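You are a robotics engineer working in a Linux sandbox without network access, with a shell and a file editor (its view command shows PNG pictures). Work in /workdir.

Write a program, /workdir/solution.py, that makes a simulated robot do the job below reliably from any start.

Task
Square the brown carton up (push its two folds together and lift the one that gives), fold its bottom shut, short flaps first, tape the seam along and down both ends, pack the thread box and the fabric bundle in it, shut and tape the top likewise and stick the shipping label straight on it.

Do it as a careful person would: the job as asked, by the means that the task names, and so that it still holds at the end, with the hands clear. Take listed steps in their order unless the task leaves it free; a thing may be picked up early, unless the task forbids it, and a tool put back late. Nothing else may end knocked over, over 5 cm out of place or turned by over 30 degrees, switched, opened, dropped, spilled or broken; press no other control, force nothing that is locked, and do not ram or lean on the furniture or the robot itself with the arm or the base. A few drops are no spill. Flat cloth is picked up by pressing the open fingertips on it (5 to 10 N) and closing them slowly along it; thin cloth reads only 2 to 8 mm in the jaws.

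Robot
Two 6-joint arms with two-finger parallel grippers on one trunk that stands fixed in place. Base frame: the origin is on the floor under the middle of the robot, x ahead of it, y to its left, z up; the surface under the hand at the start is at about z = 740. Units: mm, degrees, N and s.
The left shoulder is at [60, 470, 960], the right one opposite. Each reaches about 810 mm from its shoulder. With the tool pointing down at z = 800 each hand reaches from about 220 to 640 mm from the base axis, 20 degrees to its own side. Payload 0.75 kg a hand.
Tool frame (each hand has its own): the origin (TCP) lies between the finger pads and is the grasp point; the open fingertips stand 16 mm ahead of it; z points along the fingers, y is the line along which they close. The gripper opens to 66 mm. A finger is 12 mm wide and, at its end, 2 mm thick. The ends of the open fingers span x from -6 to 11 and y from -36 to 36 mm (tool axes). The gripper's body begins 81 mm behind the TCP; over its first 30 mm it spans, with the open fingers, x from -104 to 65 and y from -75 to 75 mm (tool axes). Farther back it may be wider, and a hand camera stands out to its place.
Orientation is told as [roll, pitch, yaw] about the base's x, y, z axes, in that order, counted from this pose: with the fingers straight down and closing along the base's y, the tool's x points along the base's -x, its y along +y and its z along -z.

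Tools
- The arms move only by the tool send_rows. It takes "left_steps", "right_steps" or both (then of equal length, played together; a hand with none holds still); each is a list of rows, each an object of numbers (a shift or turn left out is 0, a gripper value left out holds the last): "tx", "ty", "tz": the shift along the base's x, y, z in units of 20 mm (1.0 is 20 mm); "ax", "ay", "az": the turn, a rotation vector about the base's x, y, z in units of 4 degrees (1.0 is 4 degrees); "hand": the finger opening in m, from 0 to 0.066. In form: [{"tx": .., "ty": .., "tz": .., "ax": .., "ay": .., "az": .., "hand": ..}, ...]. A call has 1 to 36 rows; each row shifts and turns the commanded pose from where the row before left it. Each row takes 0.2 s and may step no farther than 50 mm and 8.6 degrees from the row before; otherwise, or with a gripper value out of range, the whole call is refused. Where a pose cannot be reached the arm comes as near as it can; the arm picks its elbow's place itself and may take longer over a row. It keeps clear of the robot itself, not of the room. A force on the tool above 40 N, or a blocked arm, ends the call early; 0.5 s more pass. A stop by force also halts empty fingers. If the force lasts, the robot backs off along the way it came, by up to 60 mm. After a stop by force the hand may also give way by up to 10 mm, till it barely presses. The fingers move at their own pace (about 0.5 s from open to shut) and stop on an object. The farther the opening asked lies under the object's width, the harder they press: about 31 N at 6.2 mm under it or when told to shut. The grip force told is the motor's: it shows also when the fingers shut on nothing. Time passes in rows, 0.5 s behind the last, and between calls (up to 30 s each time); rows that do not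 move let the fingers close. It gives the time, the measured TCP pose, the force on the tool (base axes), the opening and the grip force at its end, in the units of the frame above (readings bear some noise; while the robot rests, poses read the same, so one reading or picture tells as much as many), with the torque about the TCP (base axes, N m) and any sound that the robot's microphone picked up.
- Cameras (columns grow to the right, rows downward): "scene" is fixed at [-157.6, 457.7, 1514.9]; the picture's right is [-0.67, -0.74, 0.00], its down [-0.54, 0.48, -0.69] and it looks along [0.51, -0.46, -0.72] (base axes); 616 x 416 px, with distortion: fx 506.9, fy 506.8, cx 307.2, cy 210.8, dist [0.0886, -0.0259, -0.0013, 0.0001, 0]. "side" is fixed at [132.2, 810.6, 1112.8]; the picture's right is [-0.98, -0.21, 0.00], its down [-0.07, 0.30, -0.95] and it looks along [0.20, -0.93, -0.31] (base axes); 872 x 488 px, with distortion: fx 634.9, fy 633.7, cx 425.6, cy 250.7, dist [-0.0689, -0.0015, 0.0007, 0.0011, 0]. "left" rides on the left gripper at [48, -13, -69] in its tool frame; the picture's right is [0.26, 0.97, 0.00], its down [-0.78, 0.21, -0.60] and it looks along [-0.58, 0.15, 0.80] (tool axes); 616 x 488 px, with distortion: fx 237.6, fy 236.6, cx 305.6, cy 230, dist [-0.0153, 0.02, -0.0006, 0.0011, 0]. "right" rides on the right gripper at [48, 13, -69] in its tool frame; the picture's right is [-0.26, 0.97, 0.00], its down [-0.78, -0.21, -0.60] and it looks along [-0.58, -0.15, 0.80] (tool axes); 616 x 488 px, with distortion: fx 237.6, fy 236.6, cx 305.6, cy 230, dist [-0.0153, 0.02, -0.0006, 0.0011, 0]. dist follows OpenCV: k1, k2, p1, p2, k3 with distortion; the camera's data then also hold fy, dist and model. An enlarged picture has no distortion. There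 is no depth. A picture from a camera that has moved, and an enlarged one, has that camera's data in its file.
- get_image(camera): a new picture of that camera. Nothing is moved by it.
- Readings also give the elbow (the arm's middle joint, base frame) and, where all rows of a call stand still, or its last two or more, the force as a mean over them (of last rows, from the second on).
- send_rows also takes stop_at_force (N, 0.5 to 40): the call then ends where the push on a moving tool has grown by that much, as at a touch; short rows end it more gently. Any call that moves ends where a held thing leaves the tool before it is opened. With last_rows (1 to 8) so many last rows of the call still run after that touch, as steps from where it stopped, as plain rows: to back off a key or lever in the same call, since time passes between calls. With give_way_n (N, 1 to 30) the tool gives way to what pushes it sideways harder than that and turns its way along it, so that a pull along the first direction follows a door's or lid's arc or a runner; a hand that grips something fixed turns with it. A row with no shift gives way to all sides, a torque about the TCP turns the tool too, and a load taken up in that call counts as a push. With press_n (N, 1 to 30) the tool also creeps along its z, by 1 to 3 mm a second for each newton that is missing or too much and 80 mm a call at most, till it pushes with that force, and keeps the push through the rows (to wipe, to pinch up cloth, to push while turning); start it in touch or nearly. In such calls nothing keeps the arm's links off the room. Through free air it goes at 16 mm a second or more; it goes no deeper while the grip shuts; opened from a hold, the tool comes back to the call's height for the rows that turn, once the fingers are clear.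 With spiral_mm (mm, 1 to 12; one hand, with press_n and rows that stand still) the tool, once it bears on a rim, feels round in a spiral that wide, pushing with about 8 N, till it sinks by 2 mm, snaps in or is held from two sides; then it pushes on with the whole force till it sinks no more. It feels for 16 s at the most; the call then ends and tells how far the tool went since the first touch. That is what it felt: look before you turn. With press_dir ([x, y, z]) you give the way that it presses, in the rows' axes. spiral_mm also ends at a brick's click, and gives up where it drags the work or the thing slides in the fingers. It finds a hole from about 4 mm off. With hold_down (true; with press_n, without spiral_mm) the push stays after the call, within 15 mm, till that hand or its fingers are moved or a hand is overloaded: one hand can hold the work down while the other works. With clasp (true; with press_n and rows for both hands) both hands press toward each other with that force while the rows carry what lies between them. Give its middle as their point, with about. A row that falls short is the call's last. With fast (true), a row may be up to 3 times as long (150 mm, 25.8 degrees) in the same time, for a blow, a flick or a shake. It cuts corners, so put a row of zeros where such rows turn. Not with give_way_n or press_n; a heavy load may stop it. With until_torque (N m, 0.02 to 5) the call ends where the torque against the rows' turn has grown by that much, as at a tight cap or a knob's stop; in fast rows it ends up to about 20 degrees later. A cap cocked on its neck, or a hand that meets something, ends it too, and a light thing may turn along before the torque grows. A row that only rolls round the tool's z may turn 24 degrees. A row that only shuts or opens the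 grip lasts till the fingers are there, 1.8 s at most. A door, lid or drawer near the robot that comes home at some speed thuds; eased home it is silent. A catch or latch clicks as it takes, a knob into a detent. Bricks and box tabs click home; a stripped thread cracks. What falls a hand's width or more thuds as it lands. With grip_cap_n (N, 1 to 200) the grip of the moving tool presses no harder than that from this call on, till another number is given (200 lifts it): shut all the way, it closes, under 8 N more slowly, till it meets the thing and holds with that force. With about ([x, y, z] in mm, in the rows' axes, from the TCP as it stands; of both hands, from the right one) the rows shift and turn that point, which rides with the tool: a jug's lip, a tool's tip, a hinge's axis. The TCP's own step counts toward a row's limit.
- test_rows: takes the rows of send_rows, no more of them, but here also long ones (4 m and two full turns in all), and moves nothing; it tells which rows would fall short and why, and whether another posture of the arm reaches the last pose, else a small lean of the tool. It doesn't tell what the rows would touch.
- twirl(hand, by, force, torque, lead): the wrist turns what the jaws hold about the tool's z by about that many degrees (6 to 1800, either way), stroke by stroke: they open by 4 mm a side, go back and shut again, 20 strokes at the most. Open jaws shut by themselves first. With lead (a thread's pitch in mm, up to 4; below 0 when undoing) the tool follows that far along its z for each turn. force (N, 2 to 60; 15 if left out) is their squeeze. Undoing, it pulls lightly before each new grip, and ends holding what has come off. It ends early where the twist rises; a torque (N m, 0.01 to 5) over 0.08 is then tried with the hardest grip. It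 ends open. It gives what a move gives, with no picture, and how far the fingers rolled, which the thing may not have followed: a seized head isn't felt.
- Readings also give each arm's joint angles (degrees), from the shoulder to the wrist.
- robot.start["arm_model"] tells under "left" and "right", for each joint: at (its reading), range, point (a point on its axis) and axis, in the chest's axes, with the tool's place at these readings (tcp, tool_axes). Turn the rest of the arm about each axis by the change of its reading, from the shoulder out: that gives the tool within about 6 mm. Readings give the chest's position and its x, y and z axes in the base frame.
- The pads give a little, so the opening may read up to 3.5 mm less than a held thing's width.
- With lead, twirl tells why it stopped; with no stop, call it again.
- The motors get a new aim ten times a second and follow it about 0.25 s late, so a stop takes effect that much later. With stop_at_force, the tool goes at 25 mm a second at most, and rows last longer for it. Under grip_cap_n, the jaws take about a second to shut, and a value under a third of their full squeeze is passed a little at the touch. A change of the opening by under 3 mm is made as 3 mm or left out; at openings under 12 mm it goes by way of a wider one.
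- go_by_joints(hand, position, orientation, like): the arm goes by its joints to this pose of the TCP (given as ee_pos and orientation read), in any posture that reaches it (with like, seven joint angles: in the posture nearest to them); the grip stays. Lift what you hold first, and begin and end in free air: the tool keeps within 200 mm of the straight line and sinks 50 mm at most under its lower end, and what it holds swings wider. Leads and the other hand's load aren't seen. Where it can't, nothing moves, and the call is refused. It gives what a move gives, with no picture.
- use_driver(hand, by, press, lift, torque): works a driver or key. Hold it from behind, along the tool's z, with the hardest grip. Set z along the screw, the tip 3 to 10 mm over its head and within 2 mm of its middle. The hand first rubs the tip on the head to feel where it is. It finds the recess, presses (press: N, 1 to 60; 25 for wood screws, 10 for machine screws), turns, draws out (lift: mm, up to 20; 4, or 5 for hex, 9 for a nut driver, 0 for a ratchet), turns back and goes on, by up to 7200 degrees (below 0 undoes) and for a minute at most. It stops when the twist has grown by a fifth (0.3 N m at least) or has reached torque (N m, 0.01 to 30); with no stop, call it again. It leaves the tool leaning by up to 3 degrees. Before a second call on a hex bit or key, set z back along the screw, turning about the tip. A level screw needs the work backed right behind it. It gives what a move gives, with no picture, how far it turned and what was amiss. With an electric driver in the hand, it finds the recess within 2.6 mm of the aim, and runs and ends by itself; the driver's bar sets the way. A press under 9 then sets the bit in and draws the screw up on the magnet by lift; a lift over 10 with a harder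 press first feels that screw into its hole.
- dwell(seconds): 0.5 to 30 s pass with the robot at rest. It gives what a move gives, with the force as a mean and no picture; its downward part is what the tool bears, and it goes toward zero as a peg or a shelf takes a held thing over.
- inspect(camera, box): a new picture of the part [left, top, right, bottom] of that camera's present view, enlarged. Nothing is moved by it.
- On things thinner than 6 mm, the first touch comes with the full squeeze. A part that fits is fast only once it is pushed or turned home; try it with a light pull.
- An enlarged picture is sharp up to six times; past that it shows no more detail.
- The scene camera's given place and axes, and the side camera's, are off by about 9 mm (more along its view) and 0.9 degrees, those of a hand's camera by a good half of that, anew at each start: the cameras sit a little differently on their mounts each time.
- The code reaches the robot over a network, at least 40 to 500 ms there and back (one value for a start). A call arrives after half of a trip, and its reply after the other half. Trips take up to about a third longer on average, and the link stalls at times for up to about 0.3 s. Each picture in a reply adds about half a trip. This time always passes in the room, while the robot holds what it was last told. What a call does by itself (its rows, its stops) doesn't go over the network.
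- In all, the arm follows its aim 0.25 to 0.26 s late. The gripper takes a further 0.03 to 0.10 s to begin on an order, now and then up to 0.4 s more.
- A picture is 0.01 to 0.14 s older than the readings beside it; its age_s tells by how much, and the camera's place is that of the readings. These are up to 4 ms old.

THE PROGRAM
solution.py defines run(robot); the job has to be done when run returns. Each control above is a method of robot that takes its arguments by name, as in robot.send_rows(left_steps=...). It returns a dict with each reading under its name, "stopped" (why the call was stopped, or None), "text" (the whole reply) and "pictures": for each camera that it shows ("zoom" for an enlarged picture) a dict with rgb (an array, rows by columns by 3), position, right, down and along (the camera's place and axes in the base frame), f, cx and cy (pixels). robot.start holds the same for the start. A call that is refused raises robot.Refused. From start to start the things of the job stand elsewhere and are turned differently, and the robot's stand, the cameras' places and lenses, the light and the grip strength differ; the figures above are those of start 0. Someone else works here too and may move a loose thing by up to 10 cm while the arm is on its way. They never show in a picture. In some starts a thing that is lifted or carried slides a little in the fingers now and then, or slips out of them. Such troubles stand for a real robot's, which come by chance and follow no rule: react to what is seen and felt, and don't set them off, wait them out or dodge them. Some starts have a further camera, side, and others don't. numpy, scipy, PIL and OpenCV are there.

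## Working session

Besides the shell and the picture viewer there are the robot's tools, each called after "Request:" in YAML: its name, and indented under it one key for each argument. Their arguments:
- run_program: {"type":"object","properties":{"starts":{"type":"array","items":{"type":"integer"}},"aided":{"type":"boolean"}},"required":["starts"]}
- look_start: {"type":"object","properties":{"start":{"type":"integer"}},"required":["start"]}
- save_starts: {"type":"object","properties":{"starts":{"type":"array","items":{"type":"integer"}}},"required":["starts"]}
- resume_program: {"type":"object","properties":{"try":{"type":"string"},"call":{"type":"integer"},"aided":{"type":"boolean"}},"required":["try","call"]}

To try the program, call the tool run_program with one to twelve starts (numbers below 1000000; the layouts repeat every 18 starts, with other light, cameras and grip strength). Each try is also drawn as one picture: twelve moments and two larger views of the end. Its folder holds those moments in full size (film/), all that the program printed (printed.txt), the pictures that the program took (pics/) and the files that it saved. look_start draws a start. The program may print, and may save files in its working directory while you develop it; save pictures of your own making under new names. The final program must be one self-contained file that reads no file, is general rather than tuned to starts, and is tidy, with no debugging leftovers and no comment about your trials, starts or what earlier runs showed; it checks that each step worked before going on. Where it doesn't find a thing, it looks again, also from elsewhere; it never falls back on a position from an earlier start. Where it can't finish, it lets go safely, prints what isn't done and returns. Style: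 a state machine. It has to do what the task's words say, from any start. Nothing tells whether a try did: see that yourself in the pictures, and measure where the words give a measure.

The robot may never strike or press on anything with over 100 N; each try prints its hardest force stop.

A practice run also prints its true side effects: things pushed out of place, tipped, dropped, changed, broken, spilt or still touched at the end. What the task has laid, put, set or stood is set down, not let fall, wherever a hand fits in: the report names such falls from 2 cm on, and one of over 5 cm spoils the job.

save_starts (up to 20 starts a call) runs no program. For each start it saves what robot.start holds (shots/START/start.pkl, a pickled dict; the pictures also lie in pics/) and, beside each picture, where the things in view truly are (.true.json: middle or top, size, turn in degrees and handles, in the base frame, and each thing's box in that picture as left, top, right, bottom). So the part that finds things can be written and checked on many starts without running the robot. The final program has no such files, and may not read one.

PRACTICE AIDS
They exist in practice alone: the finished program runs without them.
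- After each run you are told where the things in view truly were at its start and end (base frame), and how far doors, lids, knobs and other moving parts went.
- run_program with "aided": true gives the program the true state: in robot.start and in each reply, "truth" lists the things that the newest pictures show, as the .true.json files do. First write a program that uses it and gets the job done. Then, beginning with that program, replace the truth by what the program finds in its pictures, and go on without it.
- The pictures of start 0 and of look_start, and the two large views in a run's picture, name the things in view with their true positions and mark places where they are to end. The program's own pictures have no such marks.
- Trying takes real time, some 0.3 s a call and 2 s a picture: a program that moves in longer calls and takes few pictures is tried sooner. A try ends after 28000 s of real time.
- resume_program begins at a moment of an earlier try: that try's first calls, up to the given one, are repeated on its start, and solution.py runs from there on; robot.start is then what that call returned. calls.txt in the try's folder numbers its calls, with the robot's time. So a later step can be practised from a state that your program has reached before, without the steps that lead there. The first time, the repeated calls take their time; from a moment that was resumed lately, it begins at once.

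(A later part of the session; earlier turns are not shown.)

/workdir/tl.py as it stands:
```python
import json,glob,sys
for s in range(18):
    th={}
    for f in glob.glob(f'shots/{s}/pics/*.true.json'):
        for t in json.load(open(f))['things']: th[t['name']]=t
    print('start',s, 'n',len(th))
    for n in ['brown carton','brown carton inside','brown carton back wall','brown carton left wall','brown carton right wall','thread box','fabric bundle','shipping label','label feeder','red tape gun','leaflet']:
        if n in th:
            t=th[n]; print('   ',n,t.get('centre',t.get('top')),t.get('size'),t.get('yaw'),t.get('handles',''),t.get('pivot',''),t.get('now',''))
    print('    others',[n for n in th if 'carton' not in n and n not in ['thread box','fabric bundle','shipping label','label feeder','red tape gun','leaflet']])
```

View /tmp/m0.png

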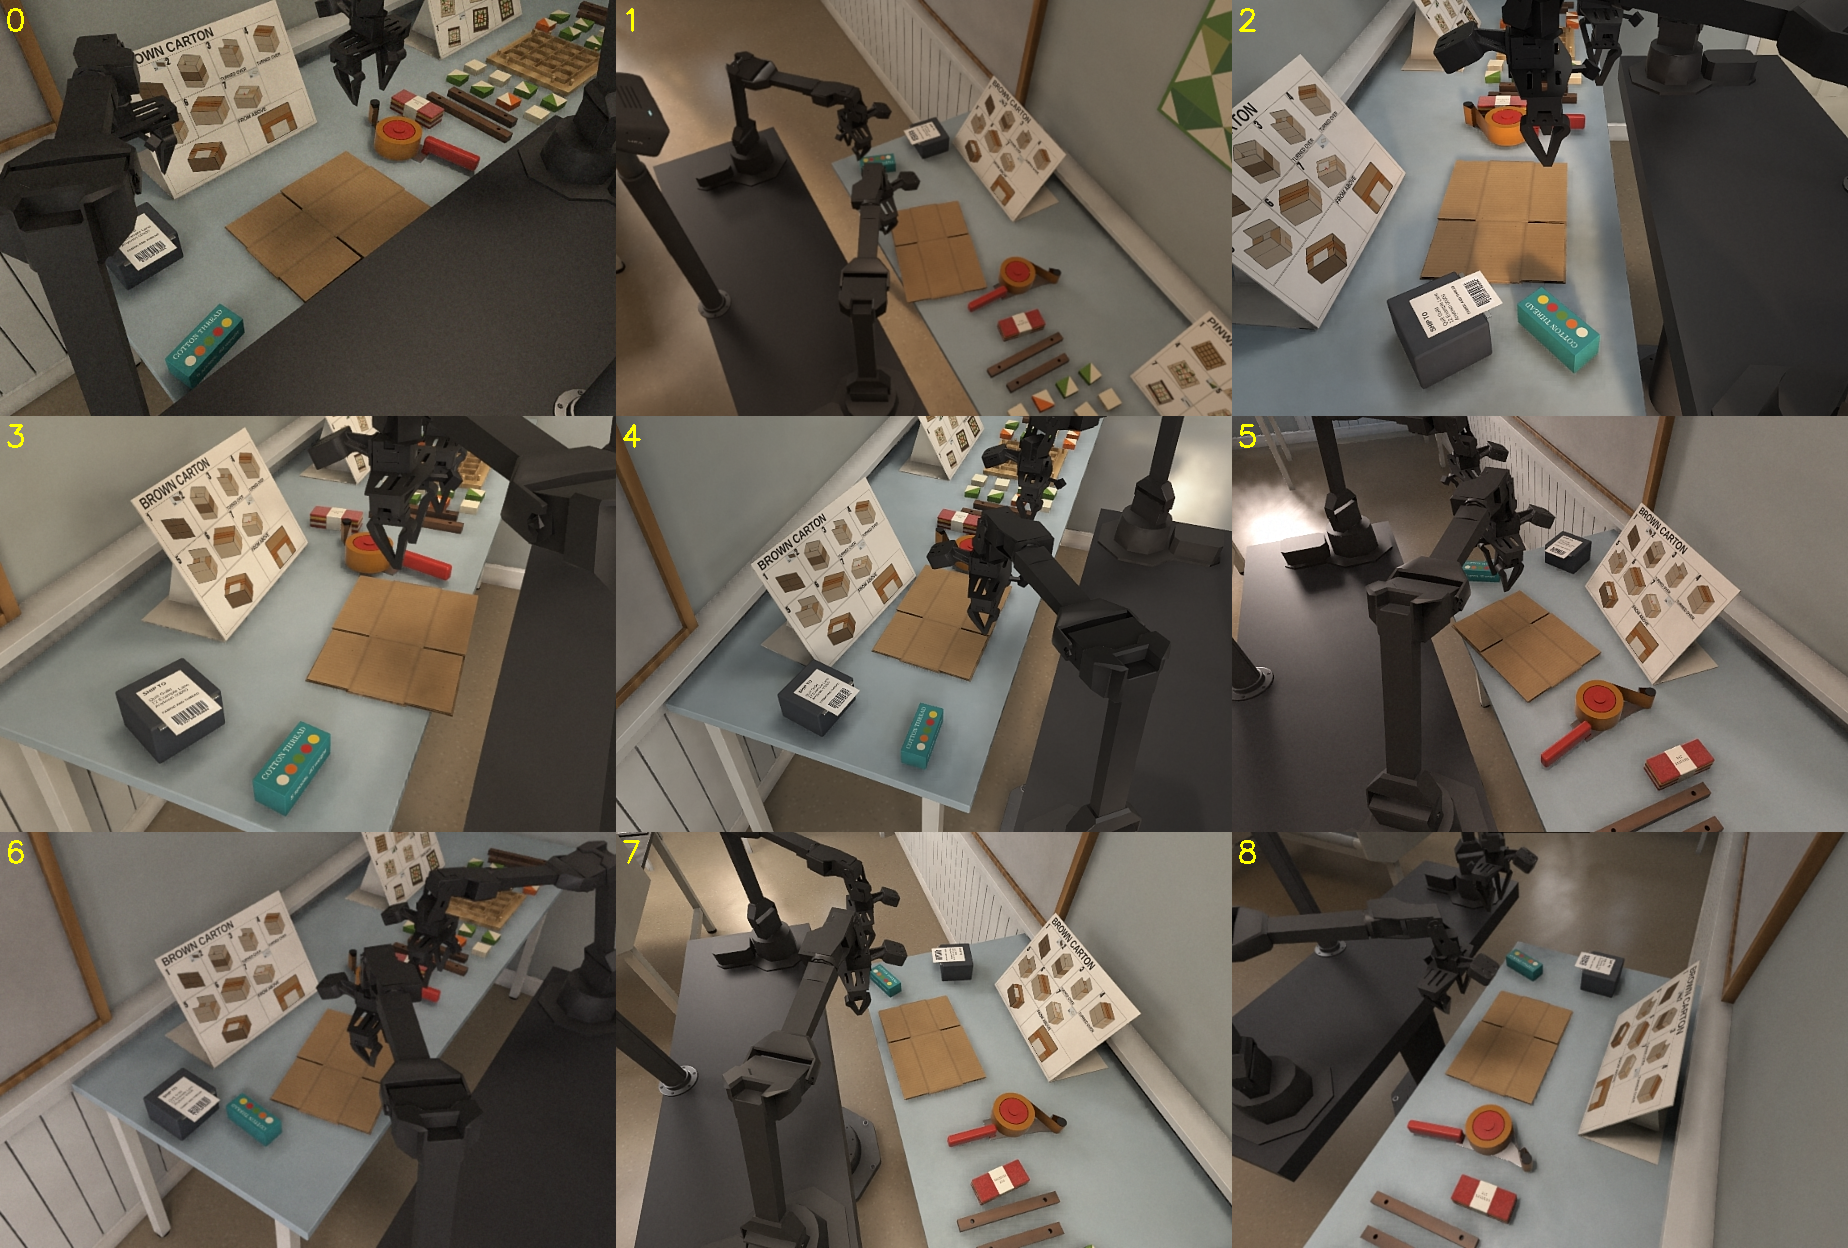

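View /tmp/m1.png

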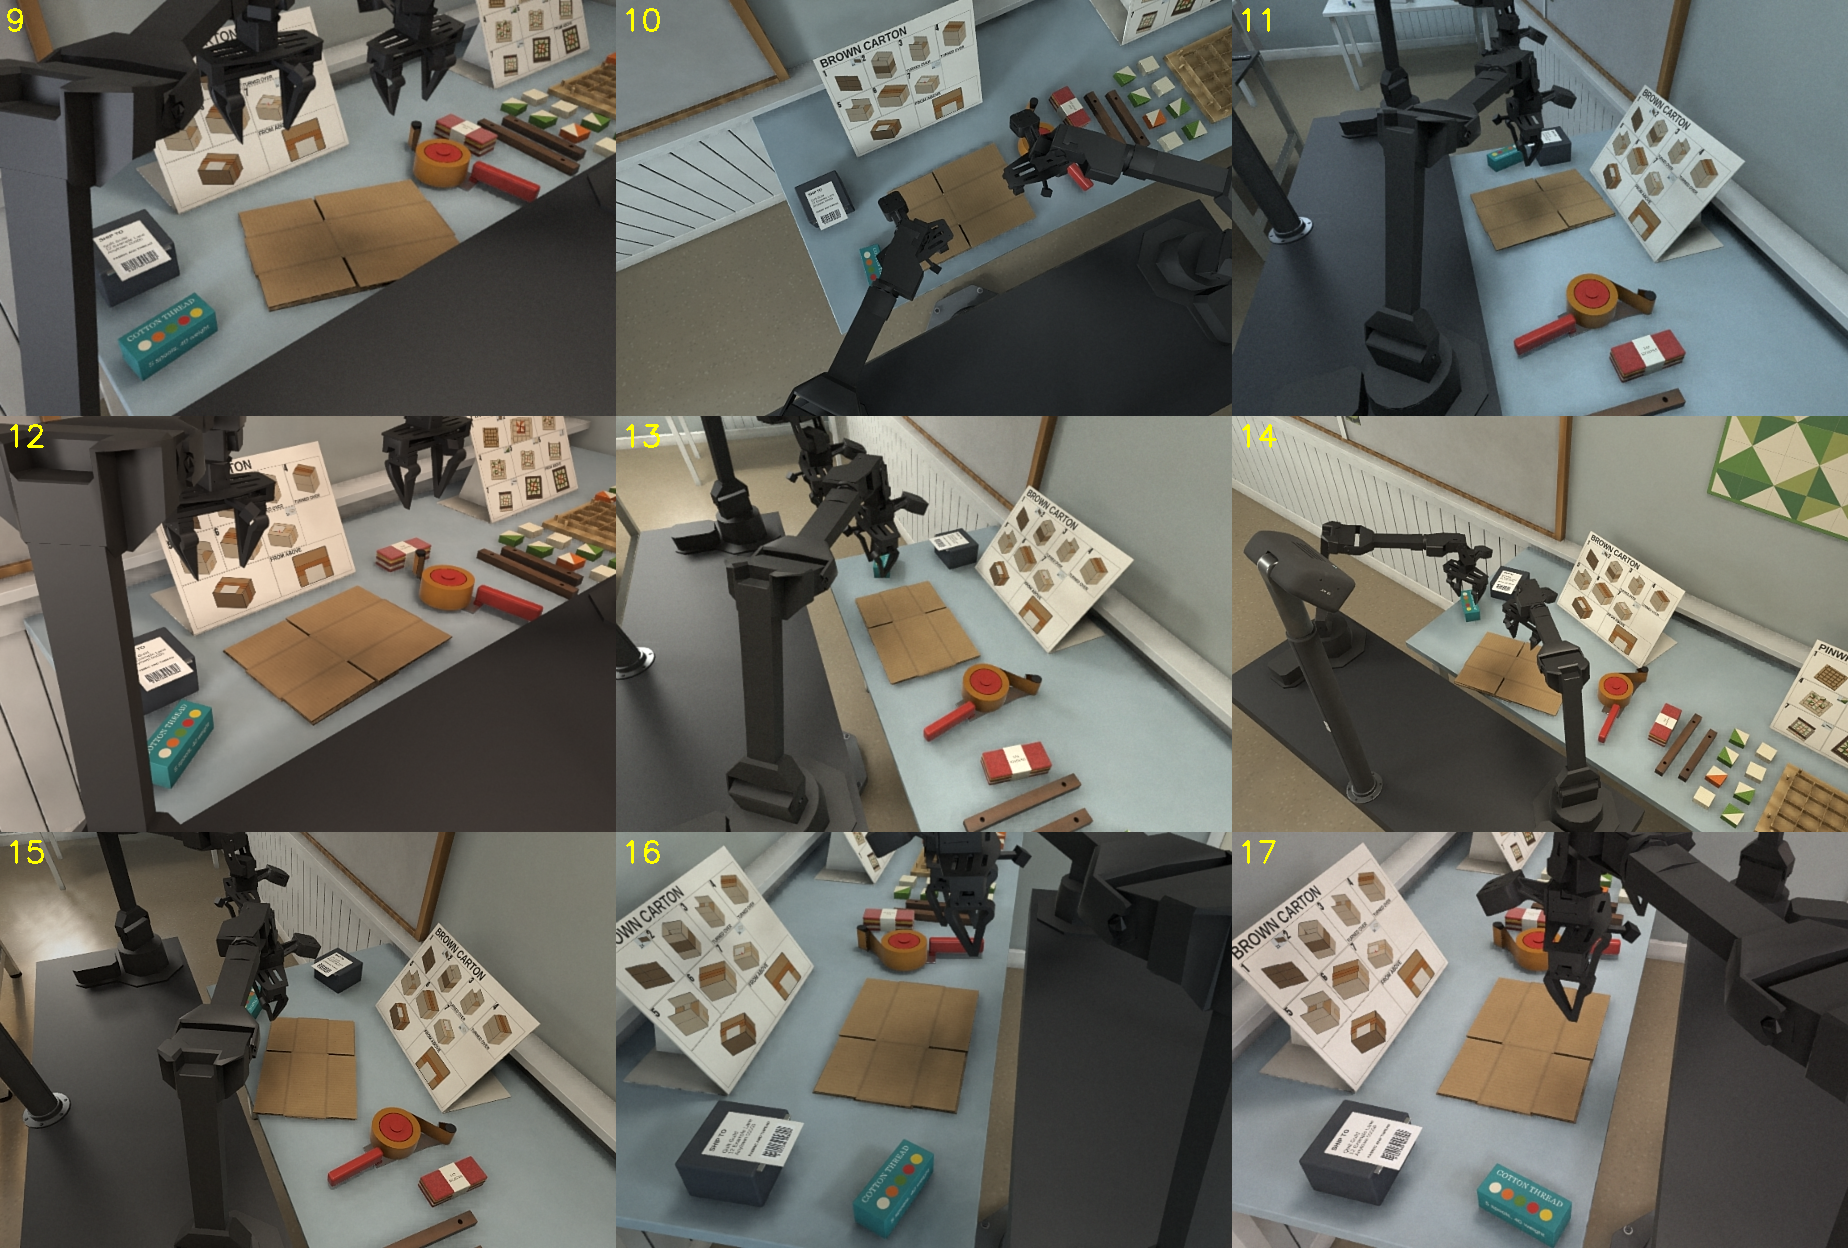

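```bash
cd /workdir; python3 tl.py | cut -c1-150 | sed -n '/start 11/,$p' | grep -v inside | grep -v 'right wall' | grep -v 'left wall'|grep -v others; python3 -c "import mujoco; print(mujoco.__version__)"
```

```text
start 11 n 16
    brown carton back wall [329.0, 11.0, 751.0] None None  [225.0, -1.0, 749.0] 178.0
    thread box [363.0, 278.0, 762.0] [125.0, 52.0, 44.0] -160.0   
    fabric bundle [465.0, -490.0, 759.0] [130.0, 54.0, 38.0] 2.0   
    shipping label [485.0, 275.0, 815.0] [76.0, 114.0, 0.0] -90.0   
    label feeder [511.0, 275.0, 777.0] [120.0, 118.0, 75.0] -90.0   
    red tape gun [374.0, -366.0, 769.0] [307.0, 125.0, 58.0] 10.0 [[285.0, -399.0, 769.0]]  
start 12 n 16
    brown carton [411.0, 19.0, 742.0] [210.0, 101.0, 4.0] -87.0   
    brown carton back wall [418.0, -130.0, 751.0] None None  [423.0, -235.0, 749.0] 178.0
    thread box [359.0, 307.0, 762.0] [125.0, 52.0, 44.0] -58.0   
    fabric bundle [584.0, -406.0, 759.0] [130.0, 54.0, 38.0] -94.0   
    shipping label [485.0, 275.0, 815.0] [76.0, 114.0, 0.0] -90.0   
    label feeder [511.0, 275.0, 777.0] [120.0, 118.0, 75.0] -90.0   
start 13 n 16
    brown carton [445.0, 40.0, 742.0] [210.0, 101.0, 4.0] -90.0   
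    brown carton back wall [444.0, -110.0, 751.0] None None  [444.0, -215.0, 749.0] 178.0
    thread box [456.0, 277.0, 762.0] [125.0, 52.0, 44.0] -112.0   
    fabric bundle [491.0, -500.0, 759.0] [130.0, 54.0, 38.0] -10.0   
    shipping label [684.0, 237.0, 815.0] [76.0, 114.0, 0.0] -88.0   
start 14 n 15
    brown carton [379.0, 52.0, 742.0] [210.0, 101.0, 4.0] -75.0   
    brown carton back wall [417.0, -93.0, 751.0] None None  [444.0, -195.0, 749.0] 178.0
    thread box [523.0, 310.0, 762.0] [125.0, 52.0, 44.0] -128.0   
    fabric bundle [493.0, -507.0, 759.0] [130.0, 54.0, 38.0] 6.0   
    shipping label [662.0, 246.0, 815.0] [76.0, 114.0, 0.0] -72.0   
    label feeder [687.0, 254.0, 777.0] [120.0, 118.0, 75.0] -72.0   
    red tape gun [470.0, -341.0, 769.0] [307.0, 125.0, 58.0] 11.0 [[381.0, -376.0, 769.0]]  
start 15 n 16
    brown carton [432.0, 51.0, 742.0] [210.0, 101.0, 4.0] -117.0   
    brown carton back wall [364.0, -83.0, 751.0] None None  [317.0, -177.0, 749.0] 178.0
    thread box [324.0, 261.0, 762.0] [125.0, 52.0, 44.0] -130.0   
    fabric bundle [543.0, -447.0, 759.0] [130.0, 54.0, 38.0] 0.0   
    shipping label [607.0, 291.0, 815.0] [76.0, 114.0, 0.0] -71.0   
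start 16 n 14
    brown carton [395.0, 10.0, 742.0] [210.0, 101.0, 4.0] -90.0   
    brown carton back wall [395.0, -140.0, 751.0] None None  [395.0, -245.0, 749.0] 178.0
    thread box [334.0, 281.0, 762.0] [125.0, 52.0, 44.0] -111.0   
    fabric bundle [534.0, -509.0, 759.0] [130.0, 54.0, 38.0] 7.0   
    shipping label [535.0, 275.0, 815.0] [76.0, 114.0, 0.0] -90.0   
    red tape gun [424.0, -366.0, 769.0] [307.0, 125.0, 58.0] 10.0 [[335.0, -399.0, 769.0]]  
start 17 n 16
    brown carton [445.0, 10.0, 742.0] [210.0, 101.0, 4.0] -90.0   
    brown carton back wall [445.0, -140.0, 751.0] None None  [445.0, -245.0, 749.0] 178.0
    thread box [356.0, 289.0, 762.0] [125.0, 52.0, 44.0] 165.0   
    fabric bundle [565.0, -490.0, 759.0] [130.0, 54.0, 38.0] 2.0   
    shipping label [585.0, 275.0, 815.0] [76.0, 114.0, 0.0] -90.0   
    label feeder [611.0, 275.0, 777.0] [120.0, 118.0, 75.0] -90.0   
3.10.0
```

```bash
cd /workdir; cat > solution.py <<'E'
import numpy as np, os, sys, cv2
def run(robot):
    print(os.getcwd(), sys.version)
    print([m for m in dir(robot) if not m.startswith('_')])
    print(robot.start.get('truth'))
    r=robot.send_rows(left_steps=[dict(tx=-1,ty=1,tz=1)]*8, right_steps=[dict(tx=0,ty=-1,tz=1)]*8)
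    print(r.keys()); print(r['text']); print(r['pictures'].keys())
    for cam,box in [('side',[40,100,300,340]),('side',[340,180,510,260]),('side',[90,300,270,440]),('scene',[120,0,320,200]),('scene',[360,80,490,180]),('side',[270,230,510,370])]:
        r=robot.inspect(camera=cam,box=box)
        print(r['text'], {k:(v if k!='rgb' else v.shape) for k,v in r['pictures']['zoom'].items()})
E
```

```text
(no output)
```

Request:
run_program:
  starts: [0]
  aided: true

```text
start 0: the program ran to its end; ended at 3 s after 7 calls; force stops 0; side effects: none; picture: runs/002_start0/film.png
truly, at the start (base frame, mm): brown carton middle [345.0, 10.0, 742.0], turned -90.0 degrees; thread box middle [261.0, 295.0, 762.0], turned -78.0 degrees; brown carton inside top [300.0, 10.0, 818.0], turned -90.0 degrees; fabric bundle middle [465.0, -490.0, 759.0], turned 2.0 degrees; shipping label middle [485.0, 275.0, 815.0], turned -90.0 degrees; label feeder middle [511.0, 275.0, 777.0], turned -90.0 degrees; brown carton back wall middle [345.0, -140.0, 751.0], turned to 178.0 degrees (shut 90.0, open 0.0); brown carton back bottom flap middle [256.0, -140.0, 751.0], turned to 0.0 degrees (shut 90.0, open 0.0); brown carton back top flap middle [434.0, -140.0, 751.0], turned to 0.0 degrees (shut 90.0, open 0.0); brown carton left top flap middle [430.0, 40.0, 748.0], turned to 0.0 degrees (shut 90.0, open 0.0); brown carton front bottom flap middle [256.0, 10.0, 742.0], turned to 0.0 degrees (shut 90.0, open 0.0); brown carton left wall middle [345.0, 40.0, 748.0], turned to 2.0 degrees (shut 90.0, open 0.0); brown carton front top flap middle [434.0, 10.0, 742.0], turned to 0.0 degrees (shut 90.0, open 0.0); brown carton left bottom flap middle [260.0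, 40.0, 748.0], turned to 0.0 degrees (shut 90.0, open 0.0); red tape gun middle [374.0, -366.0, 769.0], turned 10.0 degrees; leaflet middle [704.0, -65.0, 873.0], turned -90.0 degrees
truly, at the end (base frame, mm): brown carton middle [345.0, 10.0, 742.0], turned -90.0 degrees; thread box middle [261.0, 295.0, 762.0], turned -78.0 degrees; brown carton inside top [300.0, 10.0, 818.0], turned -90.0 degrees; fabric bundle middle [465.0, -490.0, 759.0], turned 2.0 degrees; shipping label middle [485.0, 275.0, 815.0], turned -90.0 degrees; red tape gun middle [374.0, -366.0, 769.0], turned 10.0 degrees
truly, parts that move: brown carton back wall turns from 90 (shut) to 0 (open) degrees: 178 at the start, 178 to 178 on the way, 178 at the end; brown carton back bottom flap turns from 90 (shut) to 0 (open) degrees: 0 at the start, 0 to 0 on the way, 0 at the end; brown carton back top flap turns from 90 (shut) to 0 (open) degrees: 0 at the start, 0 to 0 on the way, 0 at the end; brown carton left top flap turns from 90 (shut) to 0 (open) degrees: 0 at the start, 0 to 0 on the way, 0 at the end; brown carton front bottom flap turns from 90 (shut) to 0 (open) degrees: 0 at the start, 0 to 0 on the way, 0 at the end; brown carton left wall turns from 90 (shut) to 0 (open) degrees: 2 at the start, 2 to 2 on the way, 2 at the end; brown carton front top flap turns from 90 (shut) to 0 (open) degrees: 0 at the start, 0 to 0 on the way, 0 at the end; brown carton left bottom flap turns from 90 (shut) to 0 (open) degrees: 0 at the start, 0 to 0 on the way, 0 at the end
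0.02]
left_grip_width: 66.0
left_grasp_force: 0.0
left_joint angles: [14.5, -19.6, 0.0, 93.2, -0.2, 107.6, 14.2]
left_elbow: [17.2, 481.0, 1262.9]
right_ee_pos: [336.1, -283.2, 1188.5]
right_orientation: [-1.1, 1.5, 0.1]
right_ft_force: [-1.3, 0.1, -8.5]
right_ft_torque: [0.13, -0.15, -0.02]
right_grip_width: 66.0
right_grasp_force: 0.0
right_joint angles: [34.1, 2.0, 0.0, 62.3, 0.0, 117.7, 34.0]
right_elbow: [118.0, -430.8, 1258.0]
left joints allow a turn about the tool's z of: [180.0, -160.0]
right joints allow a turn about the tool's z of: [140.0, -200.0]
chest position: [-0.1, -0.1, 960.0]
chest axes: [[1.0, 0.0, 0.0], [0.0, 1.0, 0.0], [0.0, 0.0, 1.0]]
dict_keys([])
1.96 times; it has an f, cx and cy of its own {'position': array([ 132.2,  810.6, 1112.8]), 'right': array([-0.9778, -0.2093,  0.    ]), 'down': array([-0.0651,  0.304 , -0.9504]), 'along': array([ 0.1989, -0.9294, -0.3109]), 'f': 1245.3, 'cx': 936.6, 'cy': 306.7, 'age_s': 0.034, 'rgb': (487, 872, 3)}
5.12 times; it has an f, cx and cy of its own {'position': array([ 132.2,  810.6, 1112.8]), 'right': array([-0.9778, -0.2093,  0.    ]), 'down': array([-0.0651,  0.304 , -0.9504]), 'along': array([ 0.1989, -0.9294, -0.3109]), 'f': 3249.1, 'cx': 439.3, 'cy': 401.4, 'age_s': 0.041, 'rgb': (487, 872, 3)}
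3.35 times; it has an f, cx and cy of its own {'position': array([ 132.2,  810.6, 1112.8]), 'right': array([-0.9778, -0.2093,  0.    ]), 'down': array([-0.0651,  0.304 , -0.9504]), 'along': array([ 0.1989, -0.9294, -0.3109]), 'f': 2129.4, 'cx': 1277.7, 'cy': -166.5, 'age_s': 0.038, 'rgb': (487, 872, 3)}
2.12 times; it has an f, cx and cy of its own {'position': array([-157.6,  457.7, 1514.9]), 'right': array([-0.6708, -0.7416,  0.    ]), 'down': array([-0.5356,  0.4845, -0.6917]), 'along': array([ 0.5129, -0.464 , -0.7222]), 'f': 1073.3, 'cx': 490.3, 'cy': 439.4, 'age_s': 0.053, 'rgb': (417, 616, 3)}
4.19 times; it has an f, cx and cy of its own {'position': array([-157.6,  457.7, 1514.9]), 'right': array([-0.6708, -0.7416,  0.    ]), 'down': array([-0.5356,  0.4845, -0.6917]), 'along': array([ 0.5129, -0.464 , -0.7222]), 'f': 2125.8, 'cx': -181.0, 'cy': 544.4, 'age_s': 0.037, 'rgb': (417, 616, 3)}
3.45 times; it has an f, cx and cy of its own {'position': array([ 132.2,  810.6, 1112.8]), 'right': array([-0.9778, -0.2093,  0.    ]), 'down': array([-0.0651,  0.304 , -0.9504]), 'along': array([ 0.1989, -0.9294, -0.3109]), 'f': 2190.3, 'cx': 560.4, 'cy': 72.0, 'age_s': 0.033, 'rgb': (487, 872, 3)}
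```

```bash
cd /workdir; ls -R runs | head -50; cat runs/002_start0/calls.txt; head -c 900 runs/002_start0/printed.txt
```

```text
runs:
002_start0

runs/002_start0:
calls.txt
film
film.png
pics
printed.txt
solution.py

runs/002_start0/film:
00_0s.png
01_0s.png
02_0s.png
03_0s.png
04_0s.png
05_0s.png
06_3s.png
07_3s.png
08_3s.png
09_3s.png
10_3s.png
11_3s.png

runs/002_start0/pics:
000_left.json
000_left.png
000_right.json
000_right.png
000_scene.json
000_scene.png
000_side.json
000_side.png
002_zoom.json
002_zoom.png
003_zoom.json
003_zoom.png
004_zoom.json
004_zoom.png
005_zoom.json
005_zoom.png
006_zoom.json
006_zoom.png
007_zoom.json
007_zoom.png
1 2.2 s send_rows
2 2.3 s inspect
3 2.4 s inspect
4 2.6 s inspect
5 2.7 s inspect
6 2.9 s inspect
7 3.0 s inspect
/workdir/runs/002_start0 3.13.15 (main, Aug  5 2026, 12:25:43) [GCC 15.3.0]
['Refused', 'start']
[{'name': 'brown carton', 'centre': [345.0, 10.0, 742.0], 'size': [210.0, 101.0, 4.0], 'yaw': -90.0, 'tilt': 0, 'foot_top_z': [740.0, 743.0]}, {'name': 'thread box', 'centre': [261.0, 295.0, 762.0], 'size': [125.0, 52.0, 44.0], 'yaw': -78.0, 'tilt': 0, 'foot_top_z': [740.0, 784.0]}, {'name': 'brown carton inside', 'top': [300.0, 10.0, 818.0], 'size': [198.0, 138.0], 'yaw': -90.0}, {'name': 'fabric bundle', 'centre': [465.0, -490.0, 759.0], 'size': [130.0, 54.0, 38.0], 'yaw': 2.0, 'tilt': 0, 'foot_top_z': [740.0, 778.0]}, {'name': 'shipping label', 'centre': [485.0, 275.0, 815.0], 'size': [76.0, 114.0, 0.0], 'yaw': -90.0, 'tilt': 0, 'foot_top_z': [814.0, 816.0]}, {'name': 'label feeder', 'centre': [511.0, 275.0, 777.0], 'size': [120.0, 118.0, 75.0], 'yaw': -90.0, 'tilt': 0, 'foot_top_z': [740.
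```

```bash
cd /workdir/runs/002_start0/pics; python3 -c "
import cv2,numpy as np
r=lambda i:cv2.imread(f'00{i}_zoom.png')
a=np.vstack([np.hstack([r(2),r(3)]),np.hstack([r(4),r(7)])])
cv2.imwrite('/tmp/a.png',a)
a=np.hstack([r(5),r(6)]);cv2.imwrite('/tmp/b.png',cv2.resize(a,None,fx=1.4,fy=1.4,interpolation=cv2.INTER_CUBIC))
"
```

```text
(no output)
```

View /tmp/a.png

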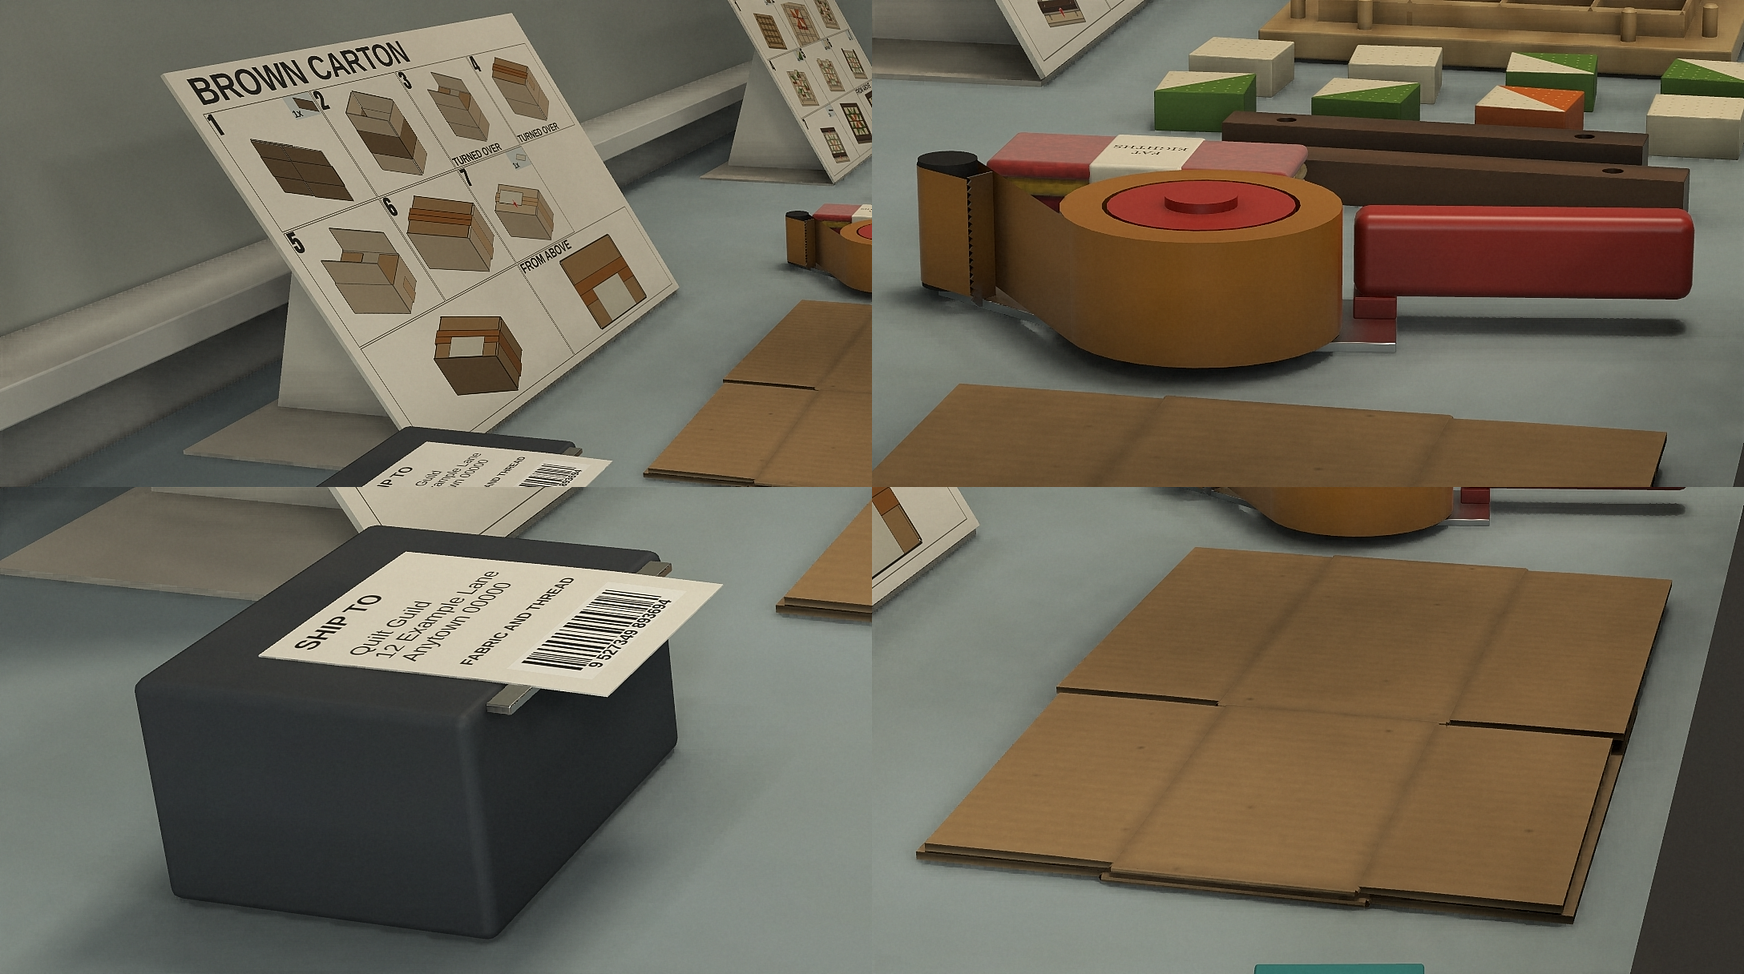

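View /tmp/b.png

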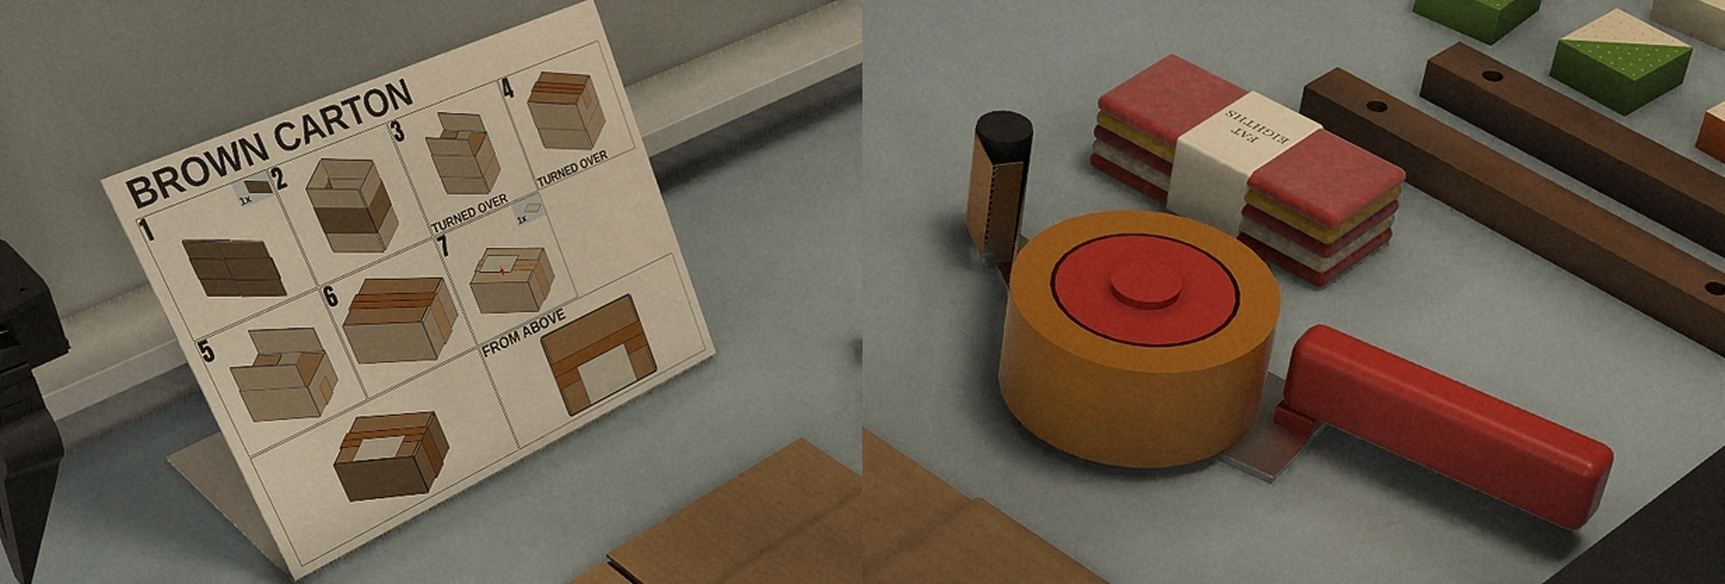

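```bash
mkdir -p /workdir/dev; cd /workdir/dev; cat > xl.py <<'E'
"""exploration helpers (dev only)"""
import numpy as np, cv2, json
from scipy.spatial.transform import Rotation as Rot
np.set_printoptions(precision=1,suppress=True,linewidth=160)
R0=np.diag([-1.,1,-1])
def rpy2R(o): return Rot.from_euler('xyz',o,degrees=True).as_matrix()@R0
def R2rpy(R): return Rot.from_matrix(R@R0).as_euler('xyz',degrees=True)
def rv(v): return Rot.from_rotvec(np.radians(np.array(v,float))).as_matrix()
def unit(v): v=np.array(v,float); return v/np.linalg.norm(v)
def frame(z,y=None,x=None):
    z=unit(z)
    if y is not None:
        y=np.array(y,float); y=unit(y-z*(y@z)); x=np.cross(y,z)
    else:
        x=np.array(x,float); x=unit(x-z*(x@z)); y=np.cross(z,x)
    return np.c_[x,y,z]
class X:
    def __init__(s,robot,cmd=None):
        s.r=robot; s.last=robot.start
        s.cmd={h:[np.array(s.last[h+'_ee_pos'],float),rpy2R(s.last[h+'_orientation'])] for h in('left','right')}
        if cmd: s.cmd=cmd
    def pose(s,h): return np.array(s.last[h+'_ee_pos'],float),rpy2R(s.last[h+'_orientation'])
    def show(s,tag=''):
        o=s.last
        for h in('left','right'):
            print(tag,h[0],'t',o.get('t'),'p',o[h+'_ee_pos'],'cmd',s.cmd[h][0],'o',o[h+'_orientation'],R2rpy(s.cmd[h][1]),'F',o[h+'_ft_force'],'g',o[h+'_grip_width'],o[h+'_grasp_force'],o['stopped'] or '')
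    def rows(s,h,p,R,n,hand=None):
        p0,Ra=s.cmd[h]
        p=p0 if p is None else np.array(p,float); R=Ra if R is None else R
        d=(p-p0)/n/20; w=np.degrees(Rot.from_matrix(R@Ra.T).as_rotvec())/n/4
        row=dict(tx=d[0],ty=d[1],tz=d[2],ax=w[0],ay=w[1],az=w[2])
        row={k:float(v) for k,v in row.items()}
        if hand is not None: row['hand']=hand/1000
        s.cmd[h]=[p,R]
        return [dict(row) for _ in range(n)]
    def need(s,h,p,R,step,turn):
        p0,Ra=s.cmd[h]
        a=0 if p is None else np.linalg.norm(np.array(p)-p0)/step
        b=0 if R is None else np.degrees(Rot.from_matrix(R@Ra.T).magnitude())/turn
        return max(1,int(np.ceil(max(a,b))))
    def move(s,left=None,right=None,step=30,turn=6,n=None,quiet=False,**kw):
        t={h:(tuple(v)+(None,None))[:3] for h,v in(('left',left),('right',right)) if v is not None}
        n=n or max(s.need(h,v[0],v[1],step,turn) for h,v in t.items())
        rows={h:s.rows(h,v[0],v[1],n,v[2]) for h,v in t.items()}
        for i in range(0,n,36):
            s.last=s.r.send_rows(**{h+'_steps':v[i:i+36] for h,v in rows.items()},**kw)
            if s.last['stopped']: break
        if not quiet: s.show()
        return s.last
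    def truth(s,cam='scene',names=None):
        o=s.r.get_image(camera=cam)
        for t in o.get('truth',[]):
            if names is None or any(n in t['name'] for n in names):
                print('   T',t['name'].replace('brown carton','C'),{k:v for k,v in t.items() if k in('centre','top','yaw','tilt','now','pivot')})
        return o
E
cd ..; cat > solution.py <<'E'
import sys; sys.path.insert(0,'/workdir/dev')
from xl import *
def run(robot):
    x=X(robot)
    x.show()
    # right above the gun, camera looking down; left looks at leaflet
    x.move(right=([370,-360,950],rv([0,30,0])@R0), left=([430,60,980],rv([0,0,-20])@rv([0,-15,0])@R0))
    print(x.last['text'])
    x.move(right=(None,None),left=(None,None),n=3)
    x.move(right=(None,None),left=(None,None),n=3)
    robot.get_image(camera='right'); robot.get_image(camera='left')
    x.truth('side')
    robot.inspect(camera='right',box=[150,60,460,300])
    robot.inspect(camera='left',box=[150,150,460,400])
E
```

```text
(no output)
```

Request:
run_program:
  starts: [0]
  aided: true

```text
start 0: the program ran to its end; ended at 6 s after 8 calls; force stops 0; side effects: none; picture: runs/003_start0/film.png
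truly, at the start (base frame, mm): brown carton middle [345.0, 10.0, 742.0], turned -90.0 degrees; thread box middle [261.0, 295.0, 762.0], turned -78.0 degrees; brown carton inside top [300.0, 10.0, 818.0], turned -90.0 degrees; fabric bundle middle [465.0, -490.0, 759.0], turned 2.0 degrees; shipping label middle [485.0, 275.0, 815.0], turned -90.0 degrees; label feeder middle [511.0, 275.0, 777.0], turned -90.0 degrees; brown carton back wall middle [345.0, -140.0, 751.0], turned to 178.0 degrees (shut 90.0, open 0.0); brown carton back bottom flap middle [256.0, -140.0, 751.0], turned to 0.0 degrees (shut 90.0, open 0.0); brown carton back top flap middle [434.0, -140.0, 751.0], turned to 0.0 degrees (shut 90.0, open 0.0); brown carton left top flap middle [430.0, 40.0, 748.0], turned to 0.0 degrees (shut 90.0, open 0.0); brown carton front bottom flap middle [256.0, 10.0, 742.0], turned to 0.0 degrees (shut 90.0, open 0.0); brown carton left wall middle [345.0, 40.0, 748.0], turned to 2.0 degrees (shut 90.0, open 0.0); brown carton front top flap middle [434.0, 10.0, 742.0], turned to 0.0 degrees (shut 90.0, open 0.0); brown carton left bottom flap middle [260.0, 40.0, 748.0], turned to 0.0 degrees (shut 90.0, open 0.0); red tape gun middle [374.0, -366.0, 769.0], turned 10.0 degrees; leaflet middle [704.0, -65.0, 873.0], turned -90.0 degrees
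truly, at the end (base frame, mm): brown carton middle [345.0, 10.0, 742.0], turned -90.0 degrees; thread box middle [261.0, 295.0, 762.0], turned -78.0 degrees; brown carton inside top [300.0, 10.0, 818.0], turned -90.0 degrees; fabric bundle middle [465.0, -490.0, 759.0], turned 2.0 degrees; shipping label middle [485.0, 275.0, 815.0], turned -90.0 degrees; red tape gun middle [374.0, -366.0, 769.0], turned 10.0 degrees; brown carton left top flap middle [430.0, 40.0, 748.0], turned to 0.0 degrees (shut 90.0, open 0.0); brown carton front top flap middle [434.0, 10.0, 742.0], turned to 0.0 degrees (shut 90.0, open 0.0); brown carton left wall middle [345.0, 40.0, 748.0], turned to 2.0 degrees (shut 90.0, open 0.0); brown carton right wall middle [345.0, -170.0, 744.0], turned to 2.0 degrees (shut 90.0, open 0.0); brown carton left bottom flap middle [260.0, 40.0, 748.0], turned to 0.0 degrees (shut 90.0, open 0.0); long border strip middle [365.0, -570.0, 750.0], turned -1.0 degrees; brown carton front bottom flap middle [256.0, 10.0, 742.0], turned to 0.0 degrees (shut 90.0, open 0.0); brown carton back wall middle [345.0, -140.0, 751.0], turned to 178.0 degrees (shut 90.0, open 0.0); brown carton right bottom flap middle [260.0, -170.0, 744.0], turned to -0.0 degrees (shut 90.0, open 0.0); label feeder middle [511.0, 275.0, 777.0], turned -90.0 degrees
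truly, parts that move: brown carton back wall turns from 90 (shut) to 0 (open) degrees: 178 at the start, 178 to 178 on the way, 178 at the end; brown carton back bottom flap turns from 90 (shut) to 0 (open) degrees: 0 at the start, 0 to 0 on the way, 0 at the end; brown carton back top flap turns from 90 (shut) to 0 (open) degrees: 0 at the start, 0 to 0 on the way, 0 at the end; brown carton left top flap turns from 90 (shut) to 0 (open) degrees: 0 at the start, 0 to 0 on the way, 0 at the end; brown carton front bottom flap turns from 90 (shut) to 0 (open) degrees: 0 at the start, 0 to 0 on the way, 0 at the end; brown carton left wall turns from 90 (shut) to 0 (open) degrees: 2 at the start, 2 to 2 on the way, 2 at the end; brown carton front top flap turns from 90 (shut) to 0 (open) degrees: 0 at the start, 0 to 0 on the way, 0 at the end; brown carton left bottom flap turns from 90 (shut) to 0 (open) degrees: 0 at the start, 0 to 0 on the way, 0 at the end
p_force: 0.0
left_joint angles: [50.6, 30.8, 0.0, 61.7, -7.8, 74.8, 32.0]
left_elbow: [190.2, 312.0, 1186.9]
right_ee_pos: [371.1, -358.6, 958.7]
right_orientation: [1.1, 28.9, 0.1]
right_ft_force: [1.9, 1.6, 3.3]
right_ft_torque: [0.09, -0.25, -0.08]
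right_grip_width: 66.0
right_grasp_force: 0.0
right_joint angles: [14.8, 15.7, 0.0, 93.6, 8.3, 98.5, 14.2]
right_elbow: [194.0, -434.8, 1233.0]
left joints allow a turn about the tool's z of: [200.0, -140.0]
right joints allow a turn about the tool's z of: [160.0, -190.0]
chest position: [-0.1, -0.1, 960.0]
chest axes: [[1.0, 0.0, 0.0], [0.0, 1.0, 0.0], [0.0, 0.0, 1.0]]
 l t 3.8 p [428.8, 62.6, 981.6] cmd [430.  60. 980.] o [0.0, -15.0, -19.9] [  0. -15. -20.] F [-9.5, 11.0, -2.6] g 66.0 0.0 
 r t 3.8 p [370.8, -358.7, 958.4] cmd [ 370. -360.  950.] o [1.1, 29.0, 0.0] [ 0. 30.  0.] F [0.9, 0.2, 3.3] g 66.0 0.1 
 l t 5.0 p [429.0, 62.2, 982.0] cmd [430.  60. 980.] o [-0.1, -15.0, -19.9] [  0. -15. -20.] F [-8.8, 10.2, -2.4] g 66.0 0.0 
 r t 5.0 p [370.6, -358.8, 958.2] cmd [ 370. -360.  950.] o [1.1, 29.1, 0.0] [ 0. 30.  0.] F [1.1, 1.4, 3.7] g 66.0 0.1 
   T C {'centre': [345.0, 10.0, 742.0], 'yaw': -90.0, 'tilt': 0}
   T thread box {'centre': [261.0, 295.0, 762.0], 'yaw': -78.0, 'tilt': 0}
   T C inside {'top': [300.0, 10.0, 818.0], 'yaw': -90.0}
   T fabric bundle {'centre': [465.0, -490.0, 759.0], 'yaw': 2.0, 'tilt': 0}
   T shipping label {'centre': [485.0, 275.0, 815.0], 'yaw': -90.0, 'tilt': 0}
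   T red tape gun {'centre': [374.0, -366.0, 769.0], 'yaw': 10.0, 'tilt': 0}
   T C left top flap {'centre': [430.0, 40.0, 748.0], 'pivot': [392.0, 40.0, 748.0], 'now': 0.0}
   T C front top flap {'centre': [434.0, 10.0, 742.0], 'pivot': [396.0, 10.0, 742.0], 'now': 0.0}
   T C left wall {'centre': [345.0, 40.0, 748.0], 'pivot': [345.0, -35.0, 749.0], 'now': 2.0}
   T C right wall {'centre': [345.0, -170.0, 744.0], 'pivot': [345.0, -95.0, 743.0], 'now': 2.0}
   T C left bottom flap {'centre': [260.0, 40.0, 748.0], 'pivot': [298.0, 40.0, 748.0], 'now': 0.0}
   T long border strip {'centre': [365.0, -570.0, 750.0], 'yaw': -1.0, 'tilt': 0}
   T C front bottom flap {'centre': [256.0, 10.0, 742.0], 'pivot': [294.0, 10.0, 742.0], 'now': 0.0}
   T C back wall {'centre': [345.0, -140.0, 751.0], 'pivot': [345.0, -245.0, 749.0], 'now': 178.0}
   T C right bottom flap {'centre': [260.0, -170.0, 744.0], 'pivot': [298.0, -170.0, 744.0], 'now': -0.0}
   T label feeder {'centre': [511.0, 275.0, 777.0], 'yaw': -90.0, 'tilt': 0}
```

```bash
cd /workdir; cat > dev/mont.py <<'E'
#!/usr/bin/env python3
"""mont.py out cols width files..."""
import sys,cv2,numpy as np,os
def mont(files,cols,w,out='/tmp/a.png'):
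    ims=[]
    for f in files:
        im=cv2.imread(f) if isinstance(f,str) else f
        im=cv2.resize(im,(w,int(im.shape[0]*w/im.shape[1])),interpolation=cv2.INTER_AREA if w<im.shape[1] else cv2.INTER_CUBIC)
        if isinstance(f,str): cv2.putText(im,os.path.basename(f)[:-4],(3,14),0,0.5,(0,255,255),1)
        ims.append(im)
    rows=[]
    for i in range(0,len(ims),cols):
        r=ims[i:i+cols]; h=max(x.shape[0] for x in r)
        r=[cv2.copyMakeBorder(x,0,h-x.shape[0],0,0,0) for x in r]
        r=np.hstack(r); r=cv2.copyMakeBorder(r,0,0,0,cols*w-r.shape[1],0); rows.append(r)
    cv2.imwrite(out,np.vstack(rows))
if __name__=='__main__':
    mont(sys.argv[3:],int(sys.argv[1]),int(sys.argv[2]))
E
chmod +x dev/mont.py; ls runs/003_start0/pics/*.png; cd runs/003_start0/pics; ../../../dev/mont.py 2 750 004_right.png 007_zoom.png 008_zoom.png 006_side.png
```

```text
runs/003_start0/pics/000_left.png
runs/003_start0/pics/000_right.png
runs/003_start0/pics/000_scene.png
runs/003_start0/pics/000_side.png
runs/003_start0/pics/005_right.png
runs/003_start0/pics/006_left.png
runs/003_start0/pics/007_side.png
runs/003_start0/pics/008_zoom.png
runs/003_start0/pics/009_zoom.png[ WARN:0@0.007] global loadsave.cpp:275 findDecoder imread_('004_right.png'): can't open/read file: check file path/integrity
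Traceback (most recent call last):
  File "/workdir/runs/003_start0/pics/../../../dev/mont.py", line 18, in <module>
    mont(sys.argv[3:],int(sys.argv[1]),int(sys.argv[2]))
    ~~~~^^^^^^^^^^^^^^^^^^^^^^^^^^^^^^^^^^^^^^^^^^^^^^^^
  File "/workdir/runs/003_start0/pics/../../../dev/mont.py", line 8, in mont
    im=cv2.resize(im,(w,int(im.shape[0]*w/im.shape[1])),interpolation=cv2.INTER_AREA if w<im.shape[1] else cv2.INTER_CUBIC)
                            ^^^^^^^^
AttributeError: 'NoneType' object has no attribute 'shape'
```

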